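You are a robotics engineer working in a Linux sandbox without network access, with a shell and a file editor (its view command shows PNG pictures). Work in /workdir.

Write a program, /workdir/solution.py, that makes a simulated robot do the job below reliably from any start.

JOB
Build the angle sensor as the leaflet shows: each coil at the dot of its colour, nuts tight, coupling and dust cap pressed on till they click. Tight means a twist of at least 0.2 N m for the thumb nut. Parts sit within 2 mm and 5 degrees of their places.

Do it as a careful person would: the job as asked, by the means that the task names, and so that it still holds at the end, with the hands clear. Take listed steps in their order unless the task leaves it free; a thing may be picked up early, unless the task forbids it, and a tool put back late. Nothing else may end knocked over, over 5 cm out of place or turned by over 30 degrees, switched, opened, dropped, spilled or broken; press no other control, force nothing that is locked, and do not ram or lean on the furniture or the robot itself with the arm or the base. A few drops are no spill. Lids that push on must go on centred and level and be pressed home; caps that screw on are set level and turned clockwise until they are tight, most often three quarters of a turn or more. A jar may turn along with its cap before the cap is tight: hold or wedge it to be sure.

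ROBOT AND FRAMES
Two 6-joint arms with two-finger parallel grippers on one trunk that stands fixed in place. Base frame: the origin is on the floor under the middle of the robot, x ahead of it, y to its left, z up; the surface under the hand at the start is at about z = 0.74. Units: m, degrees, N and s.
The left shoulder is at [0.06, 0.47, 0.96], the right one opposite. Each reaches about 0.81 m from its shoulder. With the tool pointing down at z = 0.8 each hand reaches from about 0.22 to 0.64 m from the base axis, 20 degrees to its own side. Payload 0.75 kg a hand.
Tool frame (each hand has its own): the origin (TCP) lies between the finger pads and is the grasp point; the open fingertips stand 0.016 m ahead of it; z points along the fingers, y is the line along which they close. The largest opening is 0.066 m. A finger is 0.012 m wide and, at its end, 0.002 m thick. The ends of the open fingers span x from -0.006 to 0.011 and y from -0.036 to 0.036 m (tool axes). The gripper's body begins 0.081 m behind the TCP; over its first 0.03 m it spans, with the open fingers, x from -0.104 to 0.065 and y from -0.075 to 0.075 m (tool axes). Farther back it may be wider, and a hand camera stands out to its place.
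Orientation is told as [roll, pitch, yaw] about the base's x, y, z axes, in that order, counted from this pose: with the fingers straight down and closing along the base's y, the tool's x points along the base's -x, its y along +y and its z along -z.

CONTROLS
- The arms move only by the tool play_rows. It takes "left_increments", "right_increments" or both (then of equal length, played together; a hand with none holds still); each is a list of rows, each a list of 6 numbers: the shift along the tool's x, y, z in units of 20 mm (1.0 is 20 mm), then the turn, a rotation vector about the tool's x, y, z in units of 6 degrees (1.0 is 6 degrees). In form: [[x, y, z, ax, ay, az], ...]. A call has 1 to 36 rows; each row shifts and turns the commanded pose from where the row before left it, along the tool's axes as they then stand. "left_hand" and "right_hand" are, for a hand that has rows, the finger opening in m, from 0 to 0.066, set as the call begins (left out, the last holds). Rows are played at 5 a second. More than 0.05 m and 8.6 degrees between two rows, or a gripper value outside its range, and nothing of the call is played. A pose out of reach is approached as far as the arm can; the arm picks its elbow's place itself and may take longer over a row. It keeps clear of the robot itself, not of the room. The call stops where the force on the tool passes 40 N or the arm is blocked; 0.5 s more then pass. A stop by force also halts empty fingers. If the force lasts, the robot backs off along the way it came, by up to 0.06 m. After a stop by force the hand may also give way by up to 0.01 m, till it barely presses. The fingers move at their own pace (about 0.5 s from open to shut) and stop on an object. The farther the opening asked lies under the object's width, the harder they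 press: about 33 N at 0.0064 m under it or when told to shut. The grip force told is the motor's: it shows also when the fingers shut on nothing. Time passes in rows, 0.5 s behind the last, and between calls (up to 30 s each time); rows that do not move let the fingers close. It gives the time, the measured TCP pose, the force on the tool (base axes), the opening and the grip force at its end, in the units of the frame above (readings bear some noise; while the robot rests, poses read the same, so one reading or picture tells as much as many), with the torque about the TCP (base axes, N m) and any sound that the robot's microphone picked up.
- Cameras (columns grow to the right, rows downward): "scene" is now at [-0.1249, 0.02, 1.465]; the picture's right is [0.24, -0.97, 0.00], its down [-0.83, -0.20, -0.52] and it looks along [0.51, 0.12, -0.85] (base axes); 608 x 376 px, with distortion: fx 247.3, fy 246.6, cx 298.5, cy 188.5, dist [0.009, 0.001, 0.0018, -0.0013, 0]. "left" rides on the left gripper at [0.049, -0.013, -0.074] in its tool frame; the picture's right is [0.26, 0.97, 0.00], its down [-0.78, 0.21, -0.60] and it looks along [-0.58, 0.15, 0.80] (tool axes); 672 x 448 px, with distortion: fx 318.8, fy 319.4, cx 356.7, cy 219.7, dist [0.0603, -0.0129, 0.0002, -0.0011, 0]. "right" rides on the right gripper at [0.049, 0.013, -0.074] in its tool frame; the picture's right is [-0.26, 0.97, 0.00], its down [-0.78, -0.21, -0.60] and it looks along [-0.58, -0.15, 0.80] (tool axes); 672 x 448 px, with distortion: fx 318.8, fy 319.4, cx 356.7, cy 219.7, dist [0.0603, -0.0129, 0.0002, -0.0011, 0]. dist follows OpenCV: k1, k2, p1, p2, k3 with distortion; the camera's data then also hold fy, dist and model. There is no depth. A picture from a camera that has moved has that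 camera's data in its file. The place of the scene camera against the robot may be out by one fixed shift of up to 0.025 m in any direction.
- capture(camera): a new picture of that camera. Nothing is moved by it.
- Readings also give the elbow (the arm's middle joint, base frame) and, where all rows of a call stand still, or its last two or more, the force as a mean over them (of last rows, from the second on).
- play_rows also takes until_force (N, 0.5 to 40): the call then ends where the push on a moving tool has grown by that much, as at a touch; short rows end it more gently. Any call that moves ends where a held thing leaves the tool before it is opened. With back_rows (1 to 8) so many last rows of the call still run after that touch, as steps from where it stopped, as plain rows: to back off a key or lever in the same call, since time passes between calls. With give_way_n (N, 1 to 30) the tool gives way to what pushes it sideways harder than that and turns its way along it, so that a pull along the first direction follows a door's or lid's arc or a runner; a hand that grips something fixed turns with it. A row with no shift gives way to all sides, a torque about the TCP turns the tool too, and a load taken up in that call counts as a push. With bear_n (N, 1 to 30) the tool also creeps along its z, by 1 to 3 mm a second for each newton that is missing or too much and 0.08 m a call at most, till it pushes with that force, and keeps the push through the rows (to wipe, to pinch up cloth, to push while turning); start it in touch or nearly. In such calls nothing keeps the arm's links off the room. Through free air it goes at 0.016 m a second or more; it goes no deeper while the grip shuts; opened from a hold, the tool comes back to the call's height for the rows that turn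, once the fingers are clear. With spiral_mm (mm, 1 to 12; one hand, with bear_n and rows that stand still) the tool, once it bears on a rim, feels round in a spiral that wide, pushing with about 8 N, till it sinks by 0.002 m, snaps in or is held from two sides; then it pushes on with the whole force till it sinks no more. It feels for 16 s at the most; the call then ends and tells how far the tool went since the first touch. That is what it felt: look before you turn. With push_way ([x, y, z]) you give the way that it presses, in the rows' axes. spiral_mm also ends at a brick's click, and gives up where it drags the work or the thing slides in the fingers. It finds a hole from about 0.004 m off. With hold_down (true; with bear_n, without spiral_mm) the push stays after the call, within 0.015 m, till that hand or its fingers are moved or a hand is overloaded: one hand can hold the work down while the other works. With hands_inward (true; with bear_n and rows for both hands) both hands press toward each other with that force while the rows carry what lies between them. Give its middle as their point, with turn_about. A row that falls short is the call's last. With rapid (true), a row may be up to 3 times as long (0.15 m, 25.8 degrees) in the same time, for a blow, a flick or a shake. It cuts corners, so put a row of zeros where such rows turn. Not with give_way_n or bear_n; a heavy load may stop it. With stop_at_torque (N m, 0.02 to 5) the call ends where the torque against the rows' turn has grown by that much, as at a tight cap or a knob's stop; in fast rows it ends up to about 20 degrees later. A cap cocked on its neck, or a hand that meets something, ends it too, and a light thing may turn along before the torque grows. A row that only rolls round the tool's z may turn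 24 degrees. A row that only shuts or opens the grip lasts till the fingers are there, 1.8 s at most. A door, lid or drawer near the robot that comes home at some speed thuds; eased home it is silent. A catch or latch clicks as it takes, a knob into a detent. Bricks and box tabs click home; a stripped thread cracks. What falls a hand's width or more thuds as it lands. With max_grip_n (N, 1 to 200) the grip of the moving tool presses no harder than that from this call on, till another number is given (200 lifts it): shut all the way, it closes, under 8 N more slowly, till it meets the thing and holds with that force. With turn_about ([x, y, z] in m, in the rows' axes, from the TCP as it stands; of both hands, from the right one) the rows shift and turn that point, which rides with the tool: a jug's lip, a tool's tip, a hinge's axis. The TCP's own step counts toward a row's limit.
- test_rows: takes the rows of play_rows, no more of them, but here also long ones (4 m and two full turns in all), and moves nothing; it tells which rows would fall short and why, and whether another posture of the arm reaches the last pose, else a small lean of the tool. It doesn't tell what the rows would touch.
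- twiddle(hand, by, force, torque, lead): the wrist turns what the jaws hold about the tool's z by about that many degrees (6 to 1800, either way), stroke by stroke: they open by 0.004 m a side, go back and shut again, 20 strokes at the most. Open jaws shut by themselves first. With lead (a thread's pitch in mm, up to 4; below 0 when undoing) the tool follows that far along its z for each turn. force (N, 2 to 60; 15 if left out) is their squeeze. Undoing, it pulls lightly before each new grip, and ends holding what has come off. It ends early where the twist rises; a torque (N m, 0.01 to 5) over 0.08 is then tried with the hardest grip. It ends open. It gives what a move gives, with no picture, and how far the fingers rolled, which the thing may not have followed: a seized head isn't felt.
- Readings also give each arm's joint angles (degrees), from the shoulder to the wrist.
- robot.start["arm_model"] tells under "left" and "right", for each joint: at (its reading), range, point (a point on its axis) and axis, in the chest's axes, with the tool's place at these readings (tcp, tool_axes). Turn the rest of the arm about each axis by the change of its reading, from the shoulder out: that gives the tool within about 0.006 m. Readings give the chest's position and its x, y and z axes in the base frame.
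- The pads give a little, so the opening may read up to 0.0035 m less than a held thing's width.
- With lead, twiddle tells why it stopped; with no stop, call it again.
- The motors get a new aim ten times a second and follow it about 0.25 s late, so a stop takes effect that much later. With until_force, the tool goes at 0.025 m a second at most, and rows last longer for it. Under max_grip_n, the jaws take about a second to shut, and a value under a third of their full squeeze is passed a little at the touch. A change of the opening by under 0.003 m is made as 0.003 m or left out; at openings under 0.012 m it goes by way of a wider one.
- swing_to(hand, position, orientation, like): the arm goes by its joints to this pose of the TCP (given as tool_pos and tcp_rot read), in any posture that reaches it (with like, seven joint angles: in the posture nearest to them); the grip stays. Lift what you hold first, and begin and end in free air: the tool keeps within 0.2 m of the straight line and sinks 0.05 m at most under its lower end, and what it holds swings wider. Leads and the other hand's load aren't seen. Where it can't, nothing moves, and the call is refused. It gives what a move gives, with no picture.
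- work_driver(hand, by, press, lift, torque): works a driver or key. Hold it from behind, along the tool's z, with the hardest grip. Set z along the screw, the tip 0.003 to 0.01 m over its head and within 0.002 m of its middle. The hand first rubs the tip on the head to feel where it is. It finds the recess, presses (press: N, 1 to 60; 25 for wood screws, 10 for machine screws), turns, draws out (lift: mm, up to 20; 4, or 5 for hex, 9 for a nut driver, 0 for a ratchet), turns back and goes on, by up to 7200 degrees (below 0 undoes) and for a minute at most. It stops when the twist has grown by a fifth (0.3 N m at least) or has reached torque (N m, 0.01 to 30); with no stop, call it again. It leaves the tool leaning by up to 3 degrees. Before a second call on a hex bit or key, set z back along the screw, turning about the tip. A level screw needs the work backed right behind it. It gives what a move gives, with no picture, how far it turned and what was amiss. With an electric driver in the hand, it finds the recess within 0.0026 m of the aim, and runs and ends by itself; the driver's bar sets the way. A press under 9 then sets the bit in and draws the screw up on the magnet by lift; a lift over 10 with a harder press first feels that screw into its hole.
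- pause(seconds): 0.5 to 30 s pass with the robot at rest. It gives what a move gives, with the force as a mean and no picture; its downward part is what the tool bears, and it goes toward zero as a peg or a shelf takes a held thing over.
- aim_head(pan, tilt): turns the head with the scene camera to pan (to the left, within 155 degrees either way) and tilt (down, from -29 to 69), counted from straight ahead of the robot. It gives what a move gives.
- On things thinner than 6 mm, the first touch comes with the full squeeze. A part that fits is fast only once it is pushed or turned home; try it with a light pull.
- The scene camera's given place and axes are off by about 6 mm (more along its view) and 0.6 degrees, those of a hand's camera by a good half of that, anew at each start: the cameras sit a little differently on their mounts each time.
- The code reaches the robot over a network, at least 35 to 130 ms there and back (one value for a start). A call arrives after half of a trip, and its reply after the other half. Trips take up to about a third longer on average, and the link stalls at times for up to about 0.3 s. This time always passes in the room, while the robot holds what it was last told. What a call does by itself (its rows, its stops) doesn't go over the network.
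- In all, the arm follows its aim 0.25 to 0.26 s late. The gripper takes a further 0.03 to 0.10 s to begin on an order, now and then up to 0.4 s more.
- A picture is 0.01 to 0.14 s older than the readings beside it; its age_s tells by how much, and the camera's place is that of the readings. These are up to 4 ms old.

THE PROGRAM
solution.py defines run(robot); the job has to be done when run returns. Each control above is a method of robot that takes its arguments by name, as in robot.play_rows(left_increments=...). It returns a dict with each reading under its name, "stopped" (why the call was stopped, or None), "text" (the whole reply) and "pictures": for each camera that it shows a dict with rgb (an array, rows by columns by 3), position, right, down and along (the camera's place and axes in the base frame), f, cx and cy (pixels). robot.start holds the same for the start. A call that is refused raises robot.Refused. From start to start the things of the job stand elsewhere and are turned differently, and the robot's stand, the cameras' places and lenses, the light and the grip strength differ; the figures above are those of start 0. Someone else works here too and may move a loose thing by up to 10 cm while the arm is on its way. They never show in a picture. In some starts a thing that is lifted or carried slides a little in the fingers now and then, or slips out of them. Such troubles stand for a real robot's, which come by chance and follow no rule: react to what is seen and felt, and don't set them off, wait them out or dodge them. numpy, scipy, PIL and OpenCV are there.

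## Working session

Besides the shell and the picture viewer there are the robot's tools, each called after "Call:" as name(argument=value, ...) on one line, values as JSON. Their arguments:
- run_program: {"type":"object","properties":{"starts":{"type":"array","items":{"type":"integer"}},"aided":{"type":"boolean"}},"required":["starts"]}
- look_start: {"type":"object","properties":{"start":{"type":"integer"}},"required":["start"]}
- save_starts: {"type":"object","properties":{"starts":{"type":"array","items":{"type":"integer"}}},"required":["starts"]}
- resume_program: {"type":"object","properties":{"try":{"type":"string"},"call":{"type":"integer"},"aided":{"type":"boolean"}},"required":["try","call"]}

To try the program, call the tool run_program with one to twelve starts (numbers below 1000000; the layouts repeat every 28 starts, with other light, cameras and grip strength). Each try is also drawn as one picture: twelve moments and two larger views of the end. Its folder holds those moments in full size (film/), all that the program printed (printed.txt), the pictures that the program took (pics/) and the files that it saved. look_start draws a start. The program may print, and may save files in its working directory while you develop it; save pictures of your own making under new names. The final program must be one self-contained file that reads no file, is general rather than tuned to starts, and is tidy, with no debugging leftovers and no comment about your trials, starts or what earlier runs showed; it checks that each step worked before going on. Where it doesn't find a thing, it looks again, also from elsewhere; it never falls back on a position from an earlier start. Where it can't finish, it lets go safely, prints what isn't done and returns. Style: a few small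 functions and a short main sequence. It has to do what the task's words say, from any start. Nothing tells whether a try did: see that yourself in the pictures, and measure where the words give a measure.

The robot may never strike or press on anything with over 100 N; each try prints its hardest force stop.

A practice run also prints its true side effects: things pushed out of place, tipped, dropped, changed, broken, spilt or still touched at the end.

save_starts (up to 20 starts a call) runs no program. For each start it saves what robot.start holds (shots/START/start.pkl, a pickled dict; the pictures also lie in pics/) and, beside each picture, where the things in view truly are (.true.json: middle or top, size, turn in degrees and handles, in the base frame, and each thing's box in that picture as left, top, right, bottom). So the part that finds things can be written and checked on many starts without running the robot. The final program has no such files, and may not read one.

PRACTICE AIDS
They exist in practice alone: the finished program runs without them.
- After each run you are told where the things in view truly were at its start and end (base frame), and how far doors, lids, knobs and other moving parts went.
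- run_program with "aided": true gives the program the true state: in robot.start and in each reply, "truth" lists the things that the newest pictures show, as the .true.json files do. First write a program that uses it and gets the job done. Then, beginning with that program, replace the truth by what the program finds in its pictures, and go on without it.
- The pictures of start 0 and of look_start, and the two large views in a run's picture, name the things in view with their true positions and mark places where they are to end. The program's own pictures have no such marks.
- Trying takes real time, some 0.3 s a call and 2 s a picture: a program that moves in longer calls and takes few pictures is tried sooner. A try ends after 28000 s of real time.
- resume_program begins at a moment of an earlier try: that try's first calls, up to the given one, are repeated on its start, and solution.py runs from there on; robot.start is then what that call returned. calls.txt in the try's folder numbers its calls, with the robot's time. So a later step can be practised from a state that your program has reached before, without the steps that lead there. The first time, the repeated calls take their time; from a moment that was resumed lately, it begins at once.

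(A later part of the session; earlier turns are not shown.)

```bash
cd /workdir && cat src/e_bench.py src/f_survey.py
```

```text
# ---------------------------------------------------------------- the bench: where things are and what is in the way

class Chart:
    """A grid over the table, rows along x and columns along y."""

    def __init__(self, pitch, x=(0.0, 0.96), y=(-0.72, 0.72)):
        self.pitch, self.corner = pitch, np.array([x[0], y[0]])
        self.xy = np.stack(np.meshgrid(np.arange(*x, pitch), np.arange(*y, pitch), indexing="ij"), -1)

    def points(self, z):
        return np.dstack([self.xy, np.full(self.xy.shape[:2], z)])

    def cells(self, points):
        index = np.clip(np.rint((points[..., :2] - self.corner) / self.pitch), 0, np.array(self.xy.shape[:2]) - 1).astype(int)
        return index[..., 0], index[..., 1]


CHART = Chart(3 * MM)
PLATFORM_EDGE, PLATFORM_TOP = 0.185, 0.836


def disc(diameter):
    """A round kernel for masks on the chart."""
    size = int(diameter / CHART.pitch / 2) * 2 + 1
    return cv2.getStructuringElement(cv2.MORPH_ELLIPSE, (size, size))


def opened(mask, diameter):
    return cv2.morphologyEx(mask.astype(np.uint8), cv2.MORPH_OPEN, disc(diameter)) > 0


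def grown(mask, by):
    return cv2.dilate(mask.astype(np.uint8), disc(2 * by)) > 0


def on_fixture(bench, points, margin=0.0):
    return (abs(carry(inv(bench.base), points)[..., :2]) < np.array(FIXTURE) * MM + margin).all(-1)


def skyline(bench, covered, least_size):
    """Heights to keep above where something large covers the mat behind the work, as the leaning leaflet does."""
    solid = opened(covered & (CHART.xy[..., 0] > bench.base[0, 3]) & ~on_fixture(bench, CHART.points(TABLE), 0.015), 0.03)
    _, labels = cv2.connectedComponents(solid.astype(np.uint8))
    tall = grown(np.isin(labels, labels[opened(solid, least_size)]), 0.012)
    return TABLE + tall * np.minimum(0.05 + 1.6 * np.cumsum(tall, 0) * CHART.pitch, 0.28)


class Bench:
    def __init__(self, robot):
        self.robot = robot
        self.arms = [Arm(robot, name) for name in SIDES]
        self.base, self.sensor, self.parts, self.sightings = None, BASE, [], []
        self.relief = np.full(CHART.xy.shape[:2], PLATFORM_TOP)

    def things(self, but=()):
        return [(self.sensor, self.base)] + [(p.shape, p.pose) for p in self.parts if p not in but]

    def gap(self, points, but=(), within=0.05):
        """How far sets of points (last but one axis) keep from everything on the bench, up to within."""
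        flat = points.reshape(-1, 3)
        gaps = np.minimum(flat[:, 2] - self.relief[CHART.cells(flat)], within)
        low = np.flatnonzero(flat[:, 2] < BASE_TOP + 0.09 + within)
        for shape, place in self.things(but):
            away = flat[low] - carry(place, shape.middle)
            near = low[np.einsum("ij,ij->i", away, away) < (shape.size + within) ** 2]
            if len(near):
                gaps[near] = np.minimum(gaps[near], shape.gap(carry(inv(place), flat[near])))
        return gaps.reshape(points.shape[:-1]).min(-1)

    def clearance(self, tools, cloud, but=(), within=0.05):
        """The gap of a cloud of points that rides with the tool, for each of a stack of tool poses."""
        tools = np.asarray(tools)
        points = cloud @ np.swapaxes(tools[:, :3, :3], 1, 2) + tools[:, None, :3, 3]
        return np.concatenate([self.gap(points[k:k + 40], but, within) for k in range(0, len(points), 40)])

    def travel(self, arm, tool, load=np.zeros((0, 3))):
        """Takes the tool to a pose in free air, arching over what lies between."""
        start, end = arm.goal, joints_for(arm.side, tool)
        cloud = np.vstack([gripper_points(arm.side, arm.width), load])
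        best = None
        for arch in np.array([0, 4, 8, 14, 22, 32]) * DEG:
            def at(t):
                return tool_pose(arm.side, start + t * (end - start) - [0, arch * np.sin(np.pi * t), 0, 0, 0, 0])
            probes = [at(t) for t in np.linspace(0, 1, 25)]
            gaps = self.clearance(probes, cloud)
            merit = min((gaps - min(gaps[0], gaps[-1], 0.03)).min(), -0.003) - 0.001 * arch
            if best is None or merit > best[0]:
                steps = abs(np.array([step_between(a, b) for a, b in zip(probes, probes[1:])]))
                count = max(np.linalg.norm(steps[:, :3], axis=1).sum() / 0.032, np.linalg.norm(steps[:, 3:], axis=1).sum() / (6 * DEG))
                t = np.linspace(0, 1, int(count) + 2)[1:]
                best = merit, [at(k) for k in t - 0.04 * np.sin(2 * np.pi * t)]
            if merit > -0.004:
                break
        arm.follow(best[1])
        arm.learn()

    def park(self, arm):
        if np.linalg.norm(arm.tool[:3, 3] - parked(arm)[:3, 3]) > 0.03:
            self.travel(arm, parked(arm))

    def make_way(self, arm):
        for other in self.arms:
            if other is not arm:
                self.park(other)


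def parked(arm):
    return pose([0.28, -0.46 * arm.side, 1.02], DOWN)


def tool_axes(heading, tilt, roll=0.0):
    """Tool axes with the fingers leaning from straight down toward a heading."""
    angles = np.stack(np.broadcast_arrays(heading, -np.asarray(tilt), roll), -1)
    return Rotation.from_euler("ZYZ", angles.reshape(-1, 3)).as_matrix() @ DOWN


def stack(places, axes):
    out = np.tile(np.eye(4), (len(axes), 1, 1))
    out[:, :3, :3], out[:, :3, 3] = axes, places
    return out


def heading_to(arm, point):
    way = np.asarray(point)[..., :2] - shoulder(arm.side)[:2]
    return np.arctan2(way[..., 1], way[..., 0])


def viewpoints(bench, arm, target, distances, rolls=(0,), margin=0.03):
    """Safe tool poses from which the hand camera has the target in the clear part of its picture."""
    grid = np.meshgrid(np.arange(-75, 76, 25) * DEG, np.arange(-20, 51, 10) * DEG, np.array(rolls) * DEG, distances)
    swerve, tilt, roll, distance = (g.ravel() for g in grid)
    axes = tool_axes(heading_to(arm, target) + swerve, tilt, roll)
    ahead = carry(arm.mount, np.outer(distance, unit(np.array([0, -0.29, 1]))))
    tools = stack(target - (axes @ ahead[..., None])[..., 0], axes)
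    tools = tools[arm.room(tools) > 2 * DEG]
    return tools[bench.clearance(tools, gripper_points(arm.side, OPEN)[::3]) > margin] if len(tools) else tools


# ---------------------------------------------------------------- finding the base and calibrating the arms

def find_fixture(view):
    """A rough pose of the base, from the blue plate that shows round it, and how well that fits."""
    pixels = view.pixels(CHART.points(BASE_TOP - 5 * MM))
    red, green, blue = np.moveaxis(view.sample(view.rgb, pixels) + 12.0, -1, 0)
    blueness = np.clip(np.log(blue / np.maximum(red, green)) / 0.1 - 1, -1, 1)
    blueness *= view.shows(pixels)
    offsets = np.stack(np.mgrid[-50:51, -50:51], -1) * CHART.pitch / MM
    best = (-np.inf,)
    for yaw in np.arange(-90, 90, 4) * DEG:
        beyond = (abs(offsets @ rot_z(yaw)[:2, :2]) - FIXTURE).max(-1)
        blue_part = (beyond < 0) & (np.linalg.norm(offsets, axis=-1) > 70)
        rest = (beyond < 18) & ~blue_part
        match = cv2.filter2D(blueness.astype(np.float32), -1, (blue_part / blue_part.sum() - rest / rest.sum()) / 2)
        cell = np.unravel_index(match.argmax(), match.shape)
        best = max(best, (match[cell], yaw, cell))
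    return pose(np.r_[CHART.xy[best[2]], BASE_TOP], rot_z(best[1])), best[0]


def sight_base(bench, arm):
    """Looks at the base with a camera whose pose is still uncertain and notes what it sees."""
    view = arm.look()
    rough, _ = find_fixture(view)
    guesses = [rough @ pose(axes=rot_z(a * DEG)) for a in (0, -4, 4, 180, 176, 184)]
    if any(s[0] is arm for s in bench.sightings):
        guesses = [bench.base] + guesses
    best = None
    for guess in guesses:
        fit = search_shape(view, BASE, guess, spread_of(12, 4, lever=guess[:3, 3] - view.camera[:3, 3]), reach=22, count=2,
                           reaches=(8, 6, 4, 3, 3, 2, 2, 1.5))
        if best is None or fit.score > best.score:
            best = fit
        if best.score > 0.55 and bench.sightings:
            break
    DEBUG.append(dict(tag="base", h=arm.name, view=view, fit=best, w=arm.width))
    if best.score > 0.36 and best.count > 250:
        noise = np.linalg.inv(best.information) + spread_of(0.2, 0.05)
        bench.sightings.append((arm, view.read_joints, inv(view.camera) @ best.pose, np.linalg.cholesky(np.linalg.inv(noise)).T))
        if len(bench.sightings) == 1:
            bench.base = best.pose
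        calibrate(bench)


def calibrate(bench):
    """Finds the base's pose, the joints' offsets and the cameras' mounts that explain all sightings."""
    sigma = np.tile(np.r_[np.array([1, 1, 1, 2.5, 2.5, 3]) * DEG, [2.2 * MM] * 3, [0.35 * DEG] * 3], 2)
    first = pose(np.r_[bench.base[:2, 3], BASE_TOP], rot_z(yaw_of(bench.base)))

    def adopt(x):
        bench.base = nudged(first, np.array([x[0], x[1], 0, 0, 0, x[2]]) * 0.01)
        for arm, values in zip(bench.arms, (x[3:] * sigma).reshape(2, 12)):
            arm.goal = arm.goal + values[:6] - arm.offsets
            arm.offsets, arm.mount = values[:6], nudged(arm.nominal_mount, values[6:])

    def misfit(x):
        adopt(x)
        return np.concatenate([x[3:]] + [
            weight @ step_between(bench.base, tool_pose(arm.side, joints + arm.offsets) @ arm.mount @ seen)
            for arm, joints, seen, weight in bench.sightings])

    now = np.concatenate([np.r_[arm.offsets, step_between(arm.nominal_mount, arm.mount)] for arm in bench.arms])
    adopt(least_squares(misfit, np.r_[0, 0, 0, now / sigma], loss="soft_l1", f_scale=2, max_nfev=25).x)


def overview(bench):
    """Finds the base roughly with the head camera, and what stands tall behind it."""
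    found = []
    for pan, tilt in ((0, 50), (0, 40), (25, 50), (-25, 50)):
        bench.robot.aim_head(pan=pan, tilt=tilt)
        picture = bench.robot.capture(camera="scene")["pictures"]["scene"]
        view = View(picture, camera_pose(picture))
        found.append(find_fixture(view) + (view,))
        DEBUG.append(dict(tag="scene", view=view, found=found[-1][:2]))
        if found[-1][1] > 0.45:
            break
    bench.base, _, view = max(found, key=lambda f: f[1])
    bench.relief = np.maximum(PLATFORM_TOP, skyline(bench, view.colours(CHART.points(TABLE)) != MAT, 0.17))
    return view


def calibrate_arm(bench, arm):
    """Sights the base from postures that differ as much as they can."""
    tools = viewpoints(bench, arm, bench.base[:3, 3], (0.22, 0.27, 0.33, 0.39), (-140, -90, -45, 0, 45, 90, 140), 0.045)
    eyes = (tools @ arm.mount)[:, :3, 3] - bench.base[:3, 3]
    quality = unit(eyes)[:, 2] / np.linalg.norm(eyes, axis=1)
    joints = joints_for(arm.side, tools) * [3, 2, 2, 1.5, 1.5, 0.7]
    chosen = [np.argmax(quality * (1 - 0.3 * abs(joints[:, 5])))]
    while len(chosen) < 9:
        apart = np.linalg.norm(joints[:, None] - joints[chosen], axis=-1).min(1)
        chosen.append(np.argmax(apart * quality ** 2))
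    for index in chosen[:1] + sorted(chosen[1:], key=lambda k: joints[k, 5]):
        bench.travel(arm, tools[index])
        sight_base(bench, arm)
    bench.park(arm)


def find_base(bench):
    """Finds the base and calibrates both arms on it; returns the head camera's view, set right by the base."""
    for arm in bench.arms:
        arm.swing(parked(arm))
    view = overview(bench)
    rough = bench.base
    for arm in sorted(bench.arms, key=lambda a: np.linalg.norm(shoulder(a.side) - rough[:3, 3])):
        calibrate_arm(bench, arm)
    view.camera = shifted(view.camera, bench.base[:3, 3] - rough[:3, 3])
    bench.relief = np.maximum(PLATFORM_TOP, skyline(bench, view.colours(CHART.points(TABLE)) != MAT, 0.17))
    return view


# ---------------------------------------------------------------- looking over the table

WORK_AREA = Chart(25 * MM, (0.2, 0.78), (-0.55, 0.62)).points(TABLE + 0.01).reshape(-1, 3)


def well_seen(arm, tools, points):
    """For each tool pose, which points the hand camera would show steeply and from near enough."""
    seen = []
    for camera in tools @ arm.mount:
        rays = points - camera[:3, 3]
        pixels = arm.lens.pixels(points, camera)
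        clear = arm.lens.shows(pixels[:, None] + [(25, 25), (-25, 25), (0, -25)]).all(1)
        seen.append(clear & (np.linalg.norm(rays, axis=1) < 0.42) & (unit(rays)[:, 2] < -0.68))
    return seen


def survey_poses(bench, points, wanted):
    """Arms and tool poses that between them show each point as often as is wanted."""
    options, covers = [], []
    for arm in bench.arms:
        grid = np.meshgrid(np.arange(-30, 91, 10) * DEG, np.arange(0.25, 0.7, 0.06), [0.95, 1.0], np.array([-15, 0, 15]) * DEG,
                           np.array([-30, 0, 30]) * DEG)
        heading, out, z, tilt, swerve = (g.ravel() for g in grid)
        heading = heading * arm.side
        places = shoulder(arm.side) * [1, 1, 0] + np.c_[out * np.cos(heading), out * np.sin(heading), z]
        tools = stack(places, tool_axes(heading + swerve, tilt))
        tools = tools[(arm.room(tools) > 2 * DEG) & (places[:, 0] > 0.22) & (places[:, 1] * arm.side < 0.1)]
        tools = tools[bench.clearance(tools, gripper_points(arm.side, OPEN)[::5]) > 0.04]
        options += [(arm, tool) for tool in tools]
        covers += well_seen(arm, tools, points)
    covers, eyes = np.array(covers, float), np.array([(tool @ arm.mount)[:3, 3] for arm, tool in options])
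    wanted, chosen = np.array(wanted, float), []
    while (covers @ wanted).max() > min(4, len(points) / 2):
        best = np.argmax(covers @ wanted)
        chosen.append(options[best])
        wanted = np.maximum(wanted - covers[best], 0)
        covers[np.linalg.norm(eyes - eyes[best], axis=1) < 0.05] = 0
    return sorted(chosen, key=lambda o: (o[0].side, heading_to(o[0], o[1][:3, 3]) * o[0].side))


def survey(bench, points, wanted):
    """Pictures from the hand cameras that show the points."""
    views = []
    for arm, tool in survey_poses(bench, points, wanted):
        bench.make_way(arm)
        bench.travel(arm, tool)
        views.append(arm.look())
        DEBUG.append(dict(tag="survey", h=arm.name, view=views[-1], w=arm.width))
    return views


def work_top(bench, head_view):
    """The cells of the chart that belong to this table and do not lie under what stands at its back."""
    mat = head_view.colours(CHART.points(TABLE)) == MAT
    _, labels = cv2.connectedComponents(opened(mat, 0.015).astype(np.uint8))
    near = labels[on_fixture(bench, CHART.points(TABLE), 0.1) & (labels > 0)]
    outline = cv2.convexHull(cv2.findNonZero((labels == np.bincount(near).argmax()).astype(np.uint8)))
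    top = cv2.fillConvexPoly(np.zeros(mat.shape, np.uint8), outline, 1)
    top |= np.roll(top, -12, 0) & (CHART.xy[..., 0] < 0.24)
    x, y = np.moveaxis(CHART.xy, -1, 0)
    return (top > 0) & (bench.relief < 0.84) & (x > PLATFORM_EDGE) & (x < 0.8) & (abs(y) < 0.62)


def survey_table(bench, head_view):
    """Looks at all of the table once, and twice where the head camera shows more than the mat."""
    cells = CHART.cells(WORK_AREA)
    keep = bench.top[cells]
    return survey(bench, WORK_AREA[keep], 1 + grown(head_view.colours(CHART.points(TABLE)) != MAT, 0.015)[cells][keep])


# ---------------------------------------------------------------- finding the parts

SURE, LIKELY = 0.7, 0.33


def colour_shares(views, z):
    """For each colour class, the share of the pictures that show a cell of the chart in it at this height."""
    points = CHART.points(z)
    votes = np.zeros((BLUE + 1,) + points.shape[:2], np.float32)
    for view in views:
        rays = points - view.camera[:3, 3]
        near = np.nonzero(np.einsum("ijk,ijk->ij", rays, rays) < 2.4 * rays[..., 2] ** 2)
        colours = view.colours(points[near])
        votes[(colours,) + near] += (colours >= 0) * unit(rays[near])[:, 2] ** 2
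    return votes / np.maximum(votes.sum(0), 1e-6)


def patches(shares, kind, allowed):
    """Places where a patch of the kind's colour and size stands out from what is round it, the clearest first."""
    span = int((kind.patch + 0.01) / CHART.pitch) + 1
    radius = np.hypot(*np.mgrid[-span:span + 1, -span:span + 1]) * CHART.pitch
    inner, outer = radius < kind.patch, (radius > kind.patch + 0.003) & (radius < kind.patch + 0.01)
    contrast = cv2.filter2D(shares[kind.paint[0][1]].sum(0), -1, inner / inner.sum() - outer / outer.sum())
    peaks = (contrast == cv2.dilate(contrast, disc(2 * kind.patch + 0.006))) & (contrast > 0.22) & allowed
    return CHART.xy[peaks][np.argsort(-contrast[peaks])]


def paint_match(views, kind, places, others=()):
    """For each of a stack of poses, how well the pictures' colours agree with the kind's."""
    shares = []
    for points, colours in kind.paint:
        world = points @ np.swapaxes(places[:, :3, :3], 1, 2) + places[:, None, :3, 3]
        seen = np.array([view.colours(world) for view in views])
        shares.append((np.isin(seen, colours).sum((0, 2)) + 0.5) / ((seen >= 0).sum((0, 2)) + 1))
    return np.mean(shares, 0)


def resting_poses(kind, xy, floor):
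    """The ways in which a part may rest on a surface at this height, with its patch at xy."""
    patch = np.array([0, 0, kind.paint[0][0][0, 2]])
    if kind.keyed:
        return np.array([pose(np.r_[xy, floor + 0.008 * (kind is BOARD)], rot_z(a)) for a in np.arange(0, 360, 5) * DEG])
    ways = [(0, 0, patch[2] + 0.002)] + [(180, 0, kind.height - patch[2])] * (not kind.flips)
    ways += [(19, heading, patch[2] + 0.003) for heading in range(0, 360, 72)]
    ways += [(90, heading, kind.lying) for heading in range(0, 180 if kind.flips else 360, 20)]
    return np.array([pose(np.r_[xy, floor + z], rot_z(heading * DEG) @ rot_y(tilt * DEG)) @ pose(-patch) for tilt, heading, z in ways])


def best_views(views, point, radius, count=3):
    """The pictures that show most of what lies round the point, from near and from above."""
    rim = point + np.array([polar(radius, a) + (0,) for a in range(0, 360, 45)] + [(0, 0, 0.02)])
    rays = np.array([view.camera[:3, 3] for view in views]) - point
    shown = np.array([view.shows(view.pixels(rim)).mean() for view in views])
    merit = shown ** 3 * rays[:, 2] / (rays ** 2).sum(1)
    return [views[k] for k in np.argsort(-merit)[:count] if merit[k] > 0.35 * merit.max() and shown[k] > 0.5]


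def recognise(views, kind, xy, floor, others):
    """The pose in which a part of this kind explains the pictures best near xy, and how well it does."""
    views = best_views(views, np.r_[xy, floor + 0.01], kind.patch + 0.004)
    if not views:
        return 0.0, None
    guesses = resting_poses(kind, xy, floor)
    match = paint_match(views, kind, guesses)
    if kind.keyed:
        guesses = guesses[[cv2.blur(np.tile(match, 3), (1, 3))[len(match):2 * len(match)].argmax()]]
    else:
        guesses = guesses[match > match.max() - 0.3]
    best = 0.0, None
    for guess in guesses:
        spread = spread_of([5, 5, 4], [8, 8, 10], lever=guess[:3, 3] - carry(guess, kind.shape.middle))
        start = search_shape(views[0], kind.shape, guess, spread, others, reach=8, count=1, reaches=(4, 3, 2))
        if start.score < 0.6 * best[0]:
            continue
        place = fit_shape(views, kind.shape, guess, spread, others, (4, 3, 2, 2), start.pose).pose
        score = np.mean([fit_shape([view], kind.shape, place, spread_of(0.7, 0.5), others, (2, 1.5)).score for view in views])
        score *= min(1.0, paint_match(views, kind, place[None])[0] / 0.6) * (1 - 0.1 * (place[2, 2] < -0.5))
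        if score > best[0]:
            best = score, place
        if score > 0.72:
            break
    return best


def overlaps(a, b):
    """Whether two parts would take up the same room."""
    return min(p.shape.gap(carry(inv(p.pose), carry(q.pose, q.kind.paint[0][0]))).min() for p, q in ((a, b), (b, a))) < 1.5 * MM


def find_parts(bench, views, wanted, allowed, floor=TABLE):
    """Adds parts that the pictures show to the bench, up to the wanted number of each kind."""
    shares, found = colour_shares(views, floor + 0.012), []
    for kind, count in wanted.items():
        for xy in patches(shares, kind, allowed)[:count + 8] if count > 0 else ():
            sure = [part for score, part in found if score > SURE]
            if sum(part.kind is kind for part in sure) >= count:
                break
            if all(part.shape.gap(carry(inv(part.pose), [np.r_[xy, floor + 0.01]]))[0] > 0 for part in sure + bench.parts):
                score, place = recognise(views, kind, xy, floor, bench.things() + [(part.shape, part.pose) for part in sure])
                if score > LIKELY:
                    found.append((score, Part(kind, place)))
    wanted = dict(wanted)
    for score, part in sorted(found, key=lambda f: -f[0]):
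        if wanted[part.kind] > 0 and not any(overlaps(part, other) for other in bench.parts):
            wanted[part.kind] -= 1
            bench.parts.append(part)
            part.score = score
        elif wanted[part.kind] <= 0 and not any(overlaps(part, other) for other in bench.parts): DEBUG.append(dict(tag="extra", kind=part.kind.name, score=score))


def chart_table(bench, views, head_view):
    """Heights of the mat, of the dark holders on it and of what stands behind them; and where the mat is bare."""
    points = CHART.points(TABLE)
    shares = colour_shares(views, TABLE + 0.002)
    mat = np.where(shares.sum(0) > 0.5, shares[MAT] > 0.25, head_view.colours(points) == MAT)
    under = np.zeros(mat.shape, bool)
    for part in bench.parts:
        lowest = points + UP * (part.middle[2] - TABLE)
        under |= part.shape.gap(carry(inv(part.pose), lowest.reshape(-1, 3))).reshape(mat.shape) < 0.002
        if part.kind.keyed:
            under |= np.linalg.norm(CHART.xy - part.middle[:2], axis=-1) < part.kind.patch + 0.006
    holders = opened(~mat & (shares[DARK] > 0.4) & ~under, 0.007)
    bench.relief = np.maximum(skyline(bench, ~mat & ~grown(holders | under, 0.004), 0.06), TABLE + 0.008 * holders)
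    bench.relief[on_fixture(bench, points, 0.002)] = BASE_TOP - 0.008
    bench.relief[CHART.xy[..., 0] < PLATFORM_EDGE] = PLATFORM_TOP
    bench.bare = (bench.relief == TABLE) & (mat | under & ~grown(holders, 0.01))
```

```bash
cd /workdir && cat src/g_plan.py src/h_hand.py exp/lib.py exp/peck.py
```

```text
# ---------------------------------------------------------------- choosing grasps

TILTS = np.array([-50, -40, -30, -20, -10, 0, 6, 12, 18, 24, 29, 33, 37, 40, 43, 46, 50, 55, 60, 70]) * DEG
HEADINGS = np.arange(0, 360, 7.5) * DEG
SLACK = 4 * MM
Grasp = namedtuple("Grasp", "cost arm hold")


def pinch_point(tilt):
    """Where on the fingertips a part is taken: nearer the lower corner the more the tool leans."""
    lean = np.clip(np.asarray(tilt) / (40 * DEG), -1, 1)
    return np.stack([4 + 2 * lean, 0 * lean, 12.8 - 0.5 * abs(lean)], -1) * MM


def holds(kind):
    """Tool poses in the part's frame, by tilt and heading."""
    tilt, heading = (g.ravel() for g in np.meshgrid(TILTS, HEADINGS, indexing="ij"))
    axes = tool_axes(heading, tilt)
    return stack(kind.grip - (axes @ pinch_point(tilt)[..., None])[..., 0], axes).reshape(len(TILTS), -1, 4, 4)


def backed(tools, distance):
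    """The tool drawn back half along its fingers and half upward."""
    out = np.array(tools)
    out[..., :3, 3] += distance * unit(UP - out[..., :3, 2])
    return out


def lifted(tools, height):
    out = np.array(tools)
    out[..., 2, 3] += height
    return out


def access_cost(bench, arm, part, tools, lift):
    """How awkward it is to hold the part with these tool poses, to come there open, and to lift it that high."""
    flat = tools.reshape(-1, 4, 4)
    way = [flat, backed(flat, 0.02), backed(flat, 0.05), lifted(flat, lift)]
    room = np.min([arm.room(w) for w in way + [lifted(flat, -2 * MM)]], 0)
    cost = np.full(len(flat), np.inf)
    good = np.flatnonzero((room > 0) & (flat[:, 2, 2] < -0.4))
    if len(good):
        cloud = gripper_points(arm.side, part.kind.width + 2 * SLACK)
        gap = np.min([bench.clearance(w[good], cloud[::stride], [part]) for w, stride in zip(way, (1, 2, 3, 3))], 0)
        cost[good] = np.exp(np.minimum((2 - gap / MM) / 1.5, 5)) + np.exp(-room[good] / (2 * DEG)) + (1 + flat[good, 2, 2]) * 3
    return cost.reshape(tools.shape[:-2])


def stances(part):
    """The poses that the part may be taken to have."""
    over = part.pose @ pose([0, 0, height_of(part.kind)], rot_y(np.pi))
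    return [p for p in [part.pose] + [over] * part.kind.flips if p[2, 2] > -0.5]


def best_grasp(bench, part, goal, lift, arms=None):
    """The easiest grasp that takes the part from where it is to the goal, and the part's pose that goes with it."""
    options, best = holds(part.kind), (Grasp(np.inf, None, None), part.pose)
    for arm in arms or bench.arms:
        there = None
        for stance in stances(part):
            here = access_cost(bench, arm, part, stance @ options, 0.05)
            if there is None and np.isfinite(here).any():
                there = access_cost(bench, arm, part, goal @ options, lift)
                there = there if part.kind.keyed else there.min(1, keepdims=True)
            if there is not None:
                cost = here + there + 0.3 * (TILTS < 0)[:, None]
                index = np.unravel_index(cost.argmin(), cost.shape)
                if cost[index] < best[0].cost:
                    best = Grasp(cost[index], arm, options[index]), stance
    return best


def best_turn(bench, arm, part, goal, hold, lift):
    """The goal turned about its axis so that the hand that holds the part has the most room."""
    if part.kind.keyed:
        return goal
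    goals = np.array([goal @ pose(axes=rot_z(a)) for a in np.arange(0, 360, 4) * DEG])
    return goals[access_cost(bench, arm, part, goals @ hold, lift).argmin()]


# ---------------------------------------------------------------- taking, carrying and setting down

class Mishap(Exception):
    """A step did not work and is to be tried afresh."""


def settle(arm, tool, points, sideways, height=1.5 * MM, tries=5):
    """Corrects the tool's pose until points that ride with it are that near their places."""
    for attempt in range(tries + 1):
        miss = carry(arm.tool, points).reshape(-1, 3) - carry(tool, points)
        if attempt == tries or (np.linalg.norm(miss[:, :2], axis=1).max() < sideways and abs(miss[:, 2].mean()) < height):
            note("settle", attempt, miss.mean(0) / MM)
            return
        arm.move(tool)
        arm.learn()


def glide(arm, tool, stride=10 * MM):
    arm.move(tool, stride)
    arm.learn()


def fit_loose(bench, view, part):
    spread = spread_of([3, 3, 0.7], [1.5, 1.5, 4])
    return search_shape(view, part.shape, part.pose, spread, bench.things([part]), reach=14)


def fit_held(view, arm, part, hold, others=()):
    """Where the part truly sits between the fingers; it swivels most easily about the line between them."""
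    tool = view.camera @ inv(arm.mount)
    guess = tool @ inv(hold)
    lever = guess[:3, 3] - carry(guess, part.kind.grip)
    spread = spread_of([2, 0.6, 2], [1.5, 6, 2], tool[:3, :3], lever)
    fit = search_shape(view, part.shape, guess, spread, others, reach=14, reaches=(8, 6, 4, 3, 2, 2, 1.5))
    DEBUG.append(dict(tag="held", h=arm.name, view=view, w=arm.width, fit=fit, kind=part.kind.name))
    note("held", fit.score, fit.count, step_between(inv(hold), inv(tool) @ fit.pose) / [MM, MM, MM, DEG, DEG, DEG])
    return inv(fit.pose) @ tool, fit


def outline_points(part, hold):
    """Points on the held part, in the tool's frame."""
    return carry(inv(hold), part.shape.points[::3])


def take(bench, part, goal, lift):
    """Picks the part up with a grasp that suits the goal; returns the arm and the tool's pose on the part."""
    grasp, part.pose = best_grasp(bench, part, goal, lift)
    arm, hold = grasp.arm, grasp.hold
    note("take", part.kind.name, arm.name, grasp.cost, np.arccos(-hold[2, 2]) / DEG)
    for other in bench.arms:
        if other is not arm and np.linalg.norm(other.tool[:3, 3] - parked(other)[:3, 3]) > 0.03:
            bench.park(other)
    arm.grip(OPEN)
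    bench.travel(arm, backed(part.pose @ hold, 0.05))
    view = arm.look()
    fit = fit_loose(bench, view, part)
    DEBUG.append(dict(tag="loose", h=arm.name, view=view, w=arm.width, fit=fit, kind=part.kind.name))
    note("loose", fit.score, fit.count, step_between(part.pose, fit.pose) / [MM, MM, MM, DEG, DEG, DEG])
    part.pose = fit.pose
    tool, tips = part.pose @ hold, pinch_point(0)
    arm.move(backed(tool, 0.02), 10 * MM, opening=part.kind.width + 2 * SLACK, max_grip_n=part.kind.force)
    arm.learn()
    settle(arm, backed(tool, 0.02), tips, 1.5 * MM, 3 * MM)
    glide(arm, tool, 5 * MM)
    settle(arm, tool, tips, 1.2 * MM, 1.0 * MM)
    arm.grip(0)
    hold = inv(part.pose) @ arm.tool
    note("gripped", arm.width / MM, arm.reply[arm.name + "_gripper_force"])
    part.loose = False
    glide(arm, lifted(tool, 0.05))
    hold, _ = fit_held(arm.look(), arm, part, hold)
    return arm, hold


def sensor_in(bench, view, others=()):
    """The sensor's pose as this picture has it, which takes out what the calibration leaves."""
    fit = fit_shape(view, bench.sensor, bench.base, spread_of(0.8, 0.15), others, reaches=(4, 3, 2, 1.5))
    DEBUG.append(dict(tag="sensor", view=view, fit=fit))
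    note("sensor", fit.score, fit.count, step_between(bench.base, fit.pose) / [MM, MM, MM, DEG, DEG, DEG])
    return fit.pose


def let_go(bench, arm, part):
    arm.goal = arm.joints
    arm.way[:] = 0
    here = arm.tool
    arm.follow([here] * 2)
    arm.grip(part.kind.width + 2 * SLACK)
    glide(arm, backed(here, 0.05))


import pickle, time
def dump(bench, name='log.pkl'):
    out=[]
    for d in DEBUG:
        d=dict(d)
        if 'view' in d:
            v=d.pop('view'); d['pic']=dict(rgb=cv2.imencode('.png',v.rgb,[cv2.IMWRITE_PNG_COMPRESSION,1])[1],f=v.matrix[0,0],fy=v.matrix[1,1],cx=v.matrix[0,2],cy=v.matrix[1,2],dist=v.dist)
            d['camera']=v.camera; d['free']=np.packbits(v.free); d['read']=getattr(v,'read_joints',None)
        if d.get('fit') is not None: d['fit']=tuple(d['fit'])
        out.append(d)
    pickle.dump(dict(calls=CALLS,log=out,base=bench.base,arms={a.name:dict(offsets=a.offsets,mount=a.mount,nominal=a.nominal_mount) for a in bench.arms}),open(name,'wb'))
def preload(bench,n,run='010'):
    D=pickle.load(open(f'/workdir/runs/{run}_start{n}/log.pkl','rb'));bench.base=D['base']
    for a in bench.arms:
        a.offsets,a.mount=D['arms'][a.name]['offsets'],D['arms'][a.name]['mount'];a.goal=a.joints
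def snap(arm,tag,**k):
    v=arm.look();DEBUG.append(dict(tag=tag,h=arm.name,view=v,w=arm.width,**k));return v
def note(*a):
    print(*[np.round(x,2).tolist() if isinstance(x,(float,np.ndarray)) else x for x in a])
def start0(bench):
    preload(bench,0)
    bench.relief[:]=0.74;bench.relief[CHART.xy[...,0]<PLATFORM_EDGE]=PLATFORM_TOP;bench.relief[(CHART.xy[...,0]>.625)&(CHART.xy[...,1]<.23)&(CHART.xy[...,1]>-.22)]=1.0
    loc=carry(inv(bench.base),CHART.points(0));bench.relief[(abs(loc[...,0])<.083)&(abs(loc[...,1])<.106)]=.752
    P=lambda k,x,y,z=.74,yaw=0,c=None:Part(k,pose([x,y,z],rot_z(yaw*DEG)),c)
    bench.parts=[P(BEARING,.515,-.138),P(BEARING,.571,-.111),P(COIL,.328,.26,.746,c='red'),P(COIL,.262,.366,c='yellow'),P(COIL,.266,.177,.746,c='blue'),P(COIL,.418,.148,c='red'),P(COIL,.247,.225,c='yellow'),P(COIL,.317,.411,c='blue'),
      P(SHAFT,.5765,.025),P(SPACER,.5433,.1135),P(SPACER,.47,-.17),P(SPACER,.612,.326),P(BOARD,.2995,-.2954,.75,-65.6),P(PLATE,.4888,-.3194,.74,-174.2),P(NUT,.2725,.082),P(NUT,.241,.006),P(NUT,.248,-.043),P(CAP,.2873,-.1447),P(COUPLING,.2307,-.123)]
CALLS=[]
class Rec:
    def __init__(s,robot,n=0): s.robot,s.start,s.Refused,s.n,s.bench=robot,robot.start,robot.Refused,n,None
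    def __getattr__(s,name):
        def call(**k):
            r=getattr(s.robot,name)(**k);s.n+=1;s.clock=r.get('clock')
            CALLS.append(dict(n=s.n,name=name,args={a:b for a,b in k.items()},reply={a:b for a,b in r.items() if a!='pictures'},cmd={a.name:a.command.copy() for a in s.bench.arms} if s.bench else None))
            return r
        return call
import io,sys
KINDS_BY_NAME=lambda:{k.name:k for k in globals().values() if isinstance(k,Kind)}
def _flat(o,memo):
    if isinstance(o,Rec): return ('@robot',)
    if isinstance(o,Kind): return ('@kind',o.name)
    if isinstance(o,dict): return {k:_flat(v,memo) for k,v in o.items() if k!='pictures'}
    if isinstance(o,tuple) and hasattr(o,'_fields'): return ('@nt',type(o).__name__,[_flat(v,memo) for v in o])
    if isinstance(o,(list,tuple)): return type(o)(_flat(v,memo) for v in o)
    if type(o).__name__ in globals() and type(o) is globals()[type(o).__name__] and hasattr(o,'__dict__'):
        if id(o) in memo: return ('@ref',id(o))
        memo[id(o)]=1;return ('@obj',type(o).__name__,id(o),_flat(o.__dict__,memo))
    return o
def _unflat(o,memo,robot):
    if isinstance(o,tuple) and o and isinstance(o[0],str) and o[0][:1]=='@':
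        if o[0]=='@robot': return robot
        if o[0]=='@kind': return KINDS_BY_NAME()[o[1]]
        if o[0]=='@nt': return globals()[o[1]](*[_unflat(v,memo,robot) for v in o[2]])
        if o[0]=='@ref': return memo[o[1]]
        c=globals()[o[1]];x=memo[o[2]]=c.__new__(c);x.__dict__.update(_unflat(o[3],memo,robot));return x
    if isinstance(o,dict): return {k:_unflat(v,memo,robot) for k,v in o.items()}
    if isinstance(o,(list,tuple)): return type(o)(_unflat(v,memo,robot) for v in o)
    return o
def checkpoint(bench,*extra,quiet=False):
    r=bench.robot;pickle.dump(_flat((bench,)+extra,{}),open(f'ck{r.n}.pkl','wb'))
    if not quiet: print('CK',r.n,r.clock)
def restore(robot,run,n):
    r=Rec(robot,n);out=_unflat(pickle.load(open(f'/workdir/runs/{run}/ck{n}.pkl','rb')),{},r);r.bench=out[0];return out
def recorded(robot):
    r=Rec(robot);r.bench=Bench(r);return r.bench
STIFFNESS = np.array([3, 4.7, 4, 1, 2.4, 0.2]) / DEG
def leaning(arm, tool, depth):
    """The pose to aim at so that the shoulder alone presses down by this much."""
    q = joints_for(arm.side, tool)
    return tool_pose(arm.side, q + np.eye(6)[1] * depth / np.linalg.norm(tool[:2, 3] - shoulder(arm.side)[:2]))
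def peck(arm, touch, holes, trim, wiggle=1.3*MM, force=5, twist=0):
    centre=carry(touch,holes).mean(0)
    def moved(step):
        return pose(centre+step[:3],turn(step[3:]))@pose(-centre)@touch
    def down(t,f=1): return leaning(arm,pressing(arm,t,holes.mean(0),force*f*.5),force*f*.5*MM)
    at=moved(trim)
    arm.goal=arm.joints
    path=[lifted(at,5*MM)]*2+[lifted(at,2.5*MM),at,down(at,.5),down(at)]
    if wiggle: path+=[down(moved(trim+np.r_[np.array(polar(wiggle,a)),0,0,0,twist*np.sin(a*DEG*1.5)])) for a in (0,90,180,270,360,450)]+[path[-1]]
    arm.follow(path)
    now=carry(arm.tool,holes);want=carry(touch,holes)
    step=np.r_[(now-want).mean(0),0,0,turn_of(arm.tool[:3,:3]@touch[:3,:3].T)[2]]
    return step,(now-want)[:,2]
def press(bench,arm,point,ax,opening,force):
    arm.grip(opening);tip=np.array([.004,0,.016]);t=pose(point-ax@tip,ax)
    glide(arm,lifted(t,.006));settle(arm,lifted(t,.006),tip,1*MM)
    arm.move(t,2*MM)
    for F in (force*.4,force*.7,force,force):
        arm.move(pressing(arm,pose(np.r_[t[:2,3],arm.tool[2,3]],ax),tip,F),3*MM);r=arm.reply
        note('F',F,(carry(arm.tool,tip)-point)/MM,np.round(r[arm.name+'_ft_force']),r['stopped'] or '',[l for l in r['text'].split('\n') if 'sound' in l or 'click' in l or 'hear' in l])
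        if r['stopped']: arm.command=arm.reading;break
    arm.goal=arm.joints;arm.move(lifted(t,.005));arm.move(backed(t,.05));arm.grip(OPEN)
def hover(bench,arm,part,hold,seat,up):
    goal=best_turn(bench,arm,part,bench.base@seat,hold,up+.01);seat=inv(bench.base)@goal
    bench.travel(arm,lifted(goal@hold,up+.01),outline_points(part,hold))
    v=arm.look();hold,f=fit_held(v,arm,part,hold,[(bench.sensor,bench.base)]);b=sensor_in(bench,v,[(part.shape,f.pose)])
    pts=carry(inv(hold),[[0,0,0.]]);home=b@seat@hold
    glide(arm,lifted(home,up+.005),3*MM);settle(arm,lifted(home,up+.005),pts,1.5*MM,1.2*MM,2)
    return hold,home,pts,seat
def pecks(arm,t,pts,enough,n=10,**k):
    trim=np.zeros(6)
    for i in range(n):
        step,dz=peck(arm,t,pts,trim,**k);note('>',np.round(step[:3]/MM,1),np.round(arm.reply[arm.name+'_ft_force']))
        if dz.mean()<-enough*MM: return True
        trim-=.4*step*[1,1,0,0,0,0]
def shaft_lean(bench,v,others=()):
    g=bench.base@pose([0,0,.0]);fits=[fit_shape(v,SHAFT.shape,g,spread_of([.7,.7,1],[5,5,.1]),others,start=nudged(g,np.r_[0,0,0,polar(r*DEG,a),0])) for r,a in [(0,0)]+[(4.5,a) for a in range(0,360,45)]]
    f=max(fits,key=lambda f:f.score);DEBUG.append(dict(tag='lean',view=v,fit=f));note('lean',f.score,f.count,step_between(g,f.pose)/[MM,MM,MM,DEG,DEG,DEG]);return f.pose
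def insert(bench,arm,part,hold,seat,reach,holes=((0,0),),shaft=None,keep=False):
    k=part.kind;goal=best_turn(bench,arm,part,bench.base@seat,hold,reach+.02);seat=inv(bench.base)@goal
    if shaft is None: bench.travel(arm,lifted(goal@hold,reach+.02),outline_points(part,hold))
    else:
        tip=carry(shaft,[0,0,.079]);up=tip[2]-goal[2,3];off=(tip-goal[:3,3])*[1,1,0]
        bench.travel(arm,shifted(goal@hold,off+UP*(up+.015)),outline_points(part,hold))
        v=arm.look();hold,f=fit_held(v,arm,part,hold,[(bench.sensor,bench.base),(SHAFT.shape,shaft)])
        glide(arm,shifted(goal@hold,off+UP*(up+.006)),4*MM);glide(arm,shifted(goal@hold,.6*off+UP*(up-.006)),3*MM)
        glide(arm,shifted(goal@hold,.3*off+UP*(up-.016)),3*MM)
    glide(arm,lifted(goal@hold,reach+.007),4*MM)
    def look():
        v=arm.look();h,f=fit_held(v,arm,part,hold,[(bench.sensor,bench.base)]);b=sensor_in(bench,v,[(part.shape,f.pose)])
        return h,b,carry(inv(h),np.c_[np.array(holes)*MM,np.zeros(len(holes))]),b@seat@h
    trim=np.zeros(6)
    for n in range(30):
        if n%4==0:
            if n: arm.goal=arm.joints;glide(arm,lifted(home,reach+.006),4*MM)
            hold,base,pts,home=look()
            glide(arm,lifted(home,reach+.005),3*MM);settle(arm,lifted(home,reach+.005),pts,1.5*MM,1.2*MM,2);trim*=.5
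        step,z=peck(arm,lifted(home,reach),pts,trim,twist=(len(holes)>1)*1*DEG)
        note('>',np.round(step[:2]/MM,1),round(step[5]/DEG,1),np.round(z/MM,1),np.round(arm.reply[arm.name+'_ft_force']))
        if z.mean()<-2.5*MM: break
        trim-=.4*step*[1,1,0,0,0,len(holes)>1]
    else: snap(arm,'fail');raise Mishap
    checkpoint(bench,arm,part,hold,home,pts)
    if keep: return home
    for a in range(4):
        arm.goal=arm.joints;here=arm.tool;left=(carry(here,pts)-carry(home,pts))[:,2].mean()
        path=line_between(here,home,3*MM)+[leaning(arm,home,3*MM)]
        if a: path=[shifted(p,np.r_[np.array(polar(1.2*MM,90*i)),0]) for i,p in enumerate(path+path[-1:]*4)]+path[-1:]
        arm.follow(path);m=(carry(arm.tool,pts)-carry(home,pts));note('down',m.ravel()/MM,arm.reply[arm.name+'_ft_force'])
        if m[:,2].mean()<2*MM: break
    v=arm.look();fit_held(v,arm,part,hold,[(bench.sensor,base)])
    let_go(bench,arm,part);arm.grip(OPEN)
    placed(bench,arm.look(),part,seat)
    bench.sensor=bench.sensor.joined(part.shape,seat[:3,3])
    checkpoint(bench)
def mount(bench,part,at,z,reach,**kw):
    seat=pose(np.array([*at,z])*MM)
    arm,hold=take(bench,part,bench.base@seat,reach*MM+.02);return arm,hold,insert(bench,arm,part,hold,seat,reach*MM,**kw)
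def view_shaft(bench,arm):
    tools=viewpoints(bench,arm,bench.base[:3,3]+[0,0,.05],(.16,.2),margin=.02);eyes=(tools@arm.mount)[:,:3,3]-bench.base[:3,3]
    bench.travel(arm,tools[np.argmax(unit(eyes)[:,2])]);t=bench.sensor.pieces
    rest=Shape([u for u in t[0] if np.hypot(u[0],u[1])>.01 or u[4]>.02 or 0.0155<u[4]<.0165]);return shaft_lean(bench,arm.look(),[(rest,bench.base)])
_note=note
def note(*a):
    if a[0]!='settle': _note(*a)
def truly(bench,word):
    t=[c['reply'].get('truth') for c in CALLS if c['reply'].get('truth')]
    if not t: return
    t=t[-1];t=t['things'] if isinstance(t,dict) and 'things' in t else t
    return [np.round((np.array(x['centre'])-bench.base[:3,3])/MM,1).tolist()+[x.get('size')] for x in t if word in x['name'] and np.linalg.norm(np.array(x['centre'][:2])-bench.base[:2,3])<.075]
def placed(bench,v,part,seat,sp=([1,1,2],[6,6,.1])):
    g=bench.base@seat;b=fit_shape(v,bench.sensor,bench.base,spread_of(.8,.15),[(part.shape,g)]).pose;g=b@seat
    f=max((fit_shape(v,part.shape,g,spread_of(*sp),[(bench.sensor,b)],start=nudged(g,np.r_[0,0,0,s,0]*DEG)) for s in ([0,0],[5,0],[-5,0],[0,5],[0,-5])),key=lambda f:f.score)
    DEBUG.append(dict(tag='placed',view=v,fit=f,kind=part.kind.name));note('PLACED',f.score,np.round(step_between(g,f.pose)/[MM,MM,MM,DEG,DEG,DEG],1),truly(bench,part.kind.name));return bench.base@inv(b)@f.pose
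def pressing(arm, tool, point, force):
    """The pose to aim at so that a point that rides with the tool presses straight down with this force."""
    q = joints_for(arm.side, tool)
    load = np.r_[-force * UP, np.cross(tool[:3, :3] @ point, -force * UP)]
    return tool_pose(arm.side, q + jacobian(arm.side, q).T @ load / STIFFNESS)
def press(bench,arm,point,ax,opening,force,tip=None):
    arm.grip(opening)
    if tip is None: tip=np.array([.004+.005*np.clip(-ax[2,0]/.06,-1,1),0,.0156])
    t=pose(point-ax@tip,ax);note('tip',tip/MM,np.arccos(-ax[2,2])/DEG)
    glide(arm,lifted(t,.006));settle(arm,lifted(t,.006),tip,.7*MM)
    arm.move(t,2*MM)
    for F in (force*.2,force*.4,force*.6,force*.8,force,force):
        arm.move(pressing(arm,pose(np.r_[t[:2,3],arm.tool[2,3]],ax),tip,F),3*MM);r=arm.reply
        note('F',F,np.round((carry(arm.tool,tip)-point)/MM,1),np.round(r[arm.name+'_ft_force']),r['stopped'] or '',[l for l in r['text'].split('\n') if 'sound' in l or 'click' in l or 'hear' in l])
        if r['stopped']: arm.command=arm.reading;break
    arm.goal=arm.joints;arm.move(lifted(t,.005));arm.move(backed(t,.05));arm.grip(OPEN)
def truly(bench,word):
    t=[c['reply'].get('truth') for c in CALLS[-6:] if c['reply'].get('truth')]
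    if not t: return
    return [np.round((np.array(x['centre'])-bench.base[:3,3])/MM,1).tolist()+[x.get('yaw'),x.get('tilt')] for x in t[-1] if word in x['name'] and np.linalg.norm(np.array(x['centre'][:2])-bench.base[:2,3])<.075]
def heard(r): return {k:v for k,v in r.items() if k not in('text','truth','stopped','clock','head pan, tilt','pictures') and not k.startswith(('right','left','chest'))} or ''
def about(tool,point,angle,down=0):
    return pose(point-UP*down,rot_z(angle))@pose(-point)@tool
```

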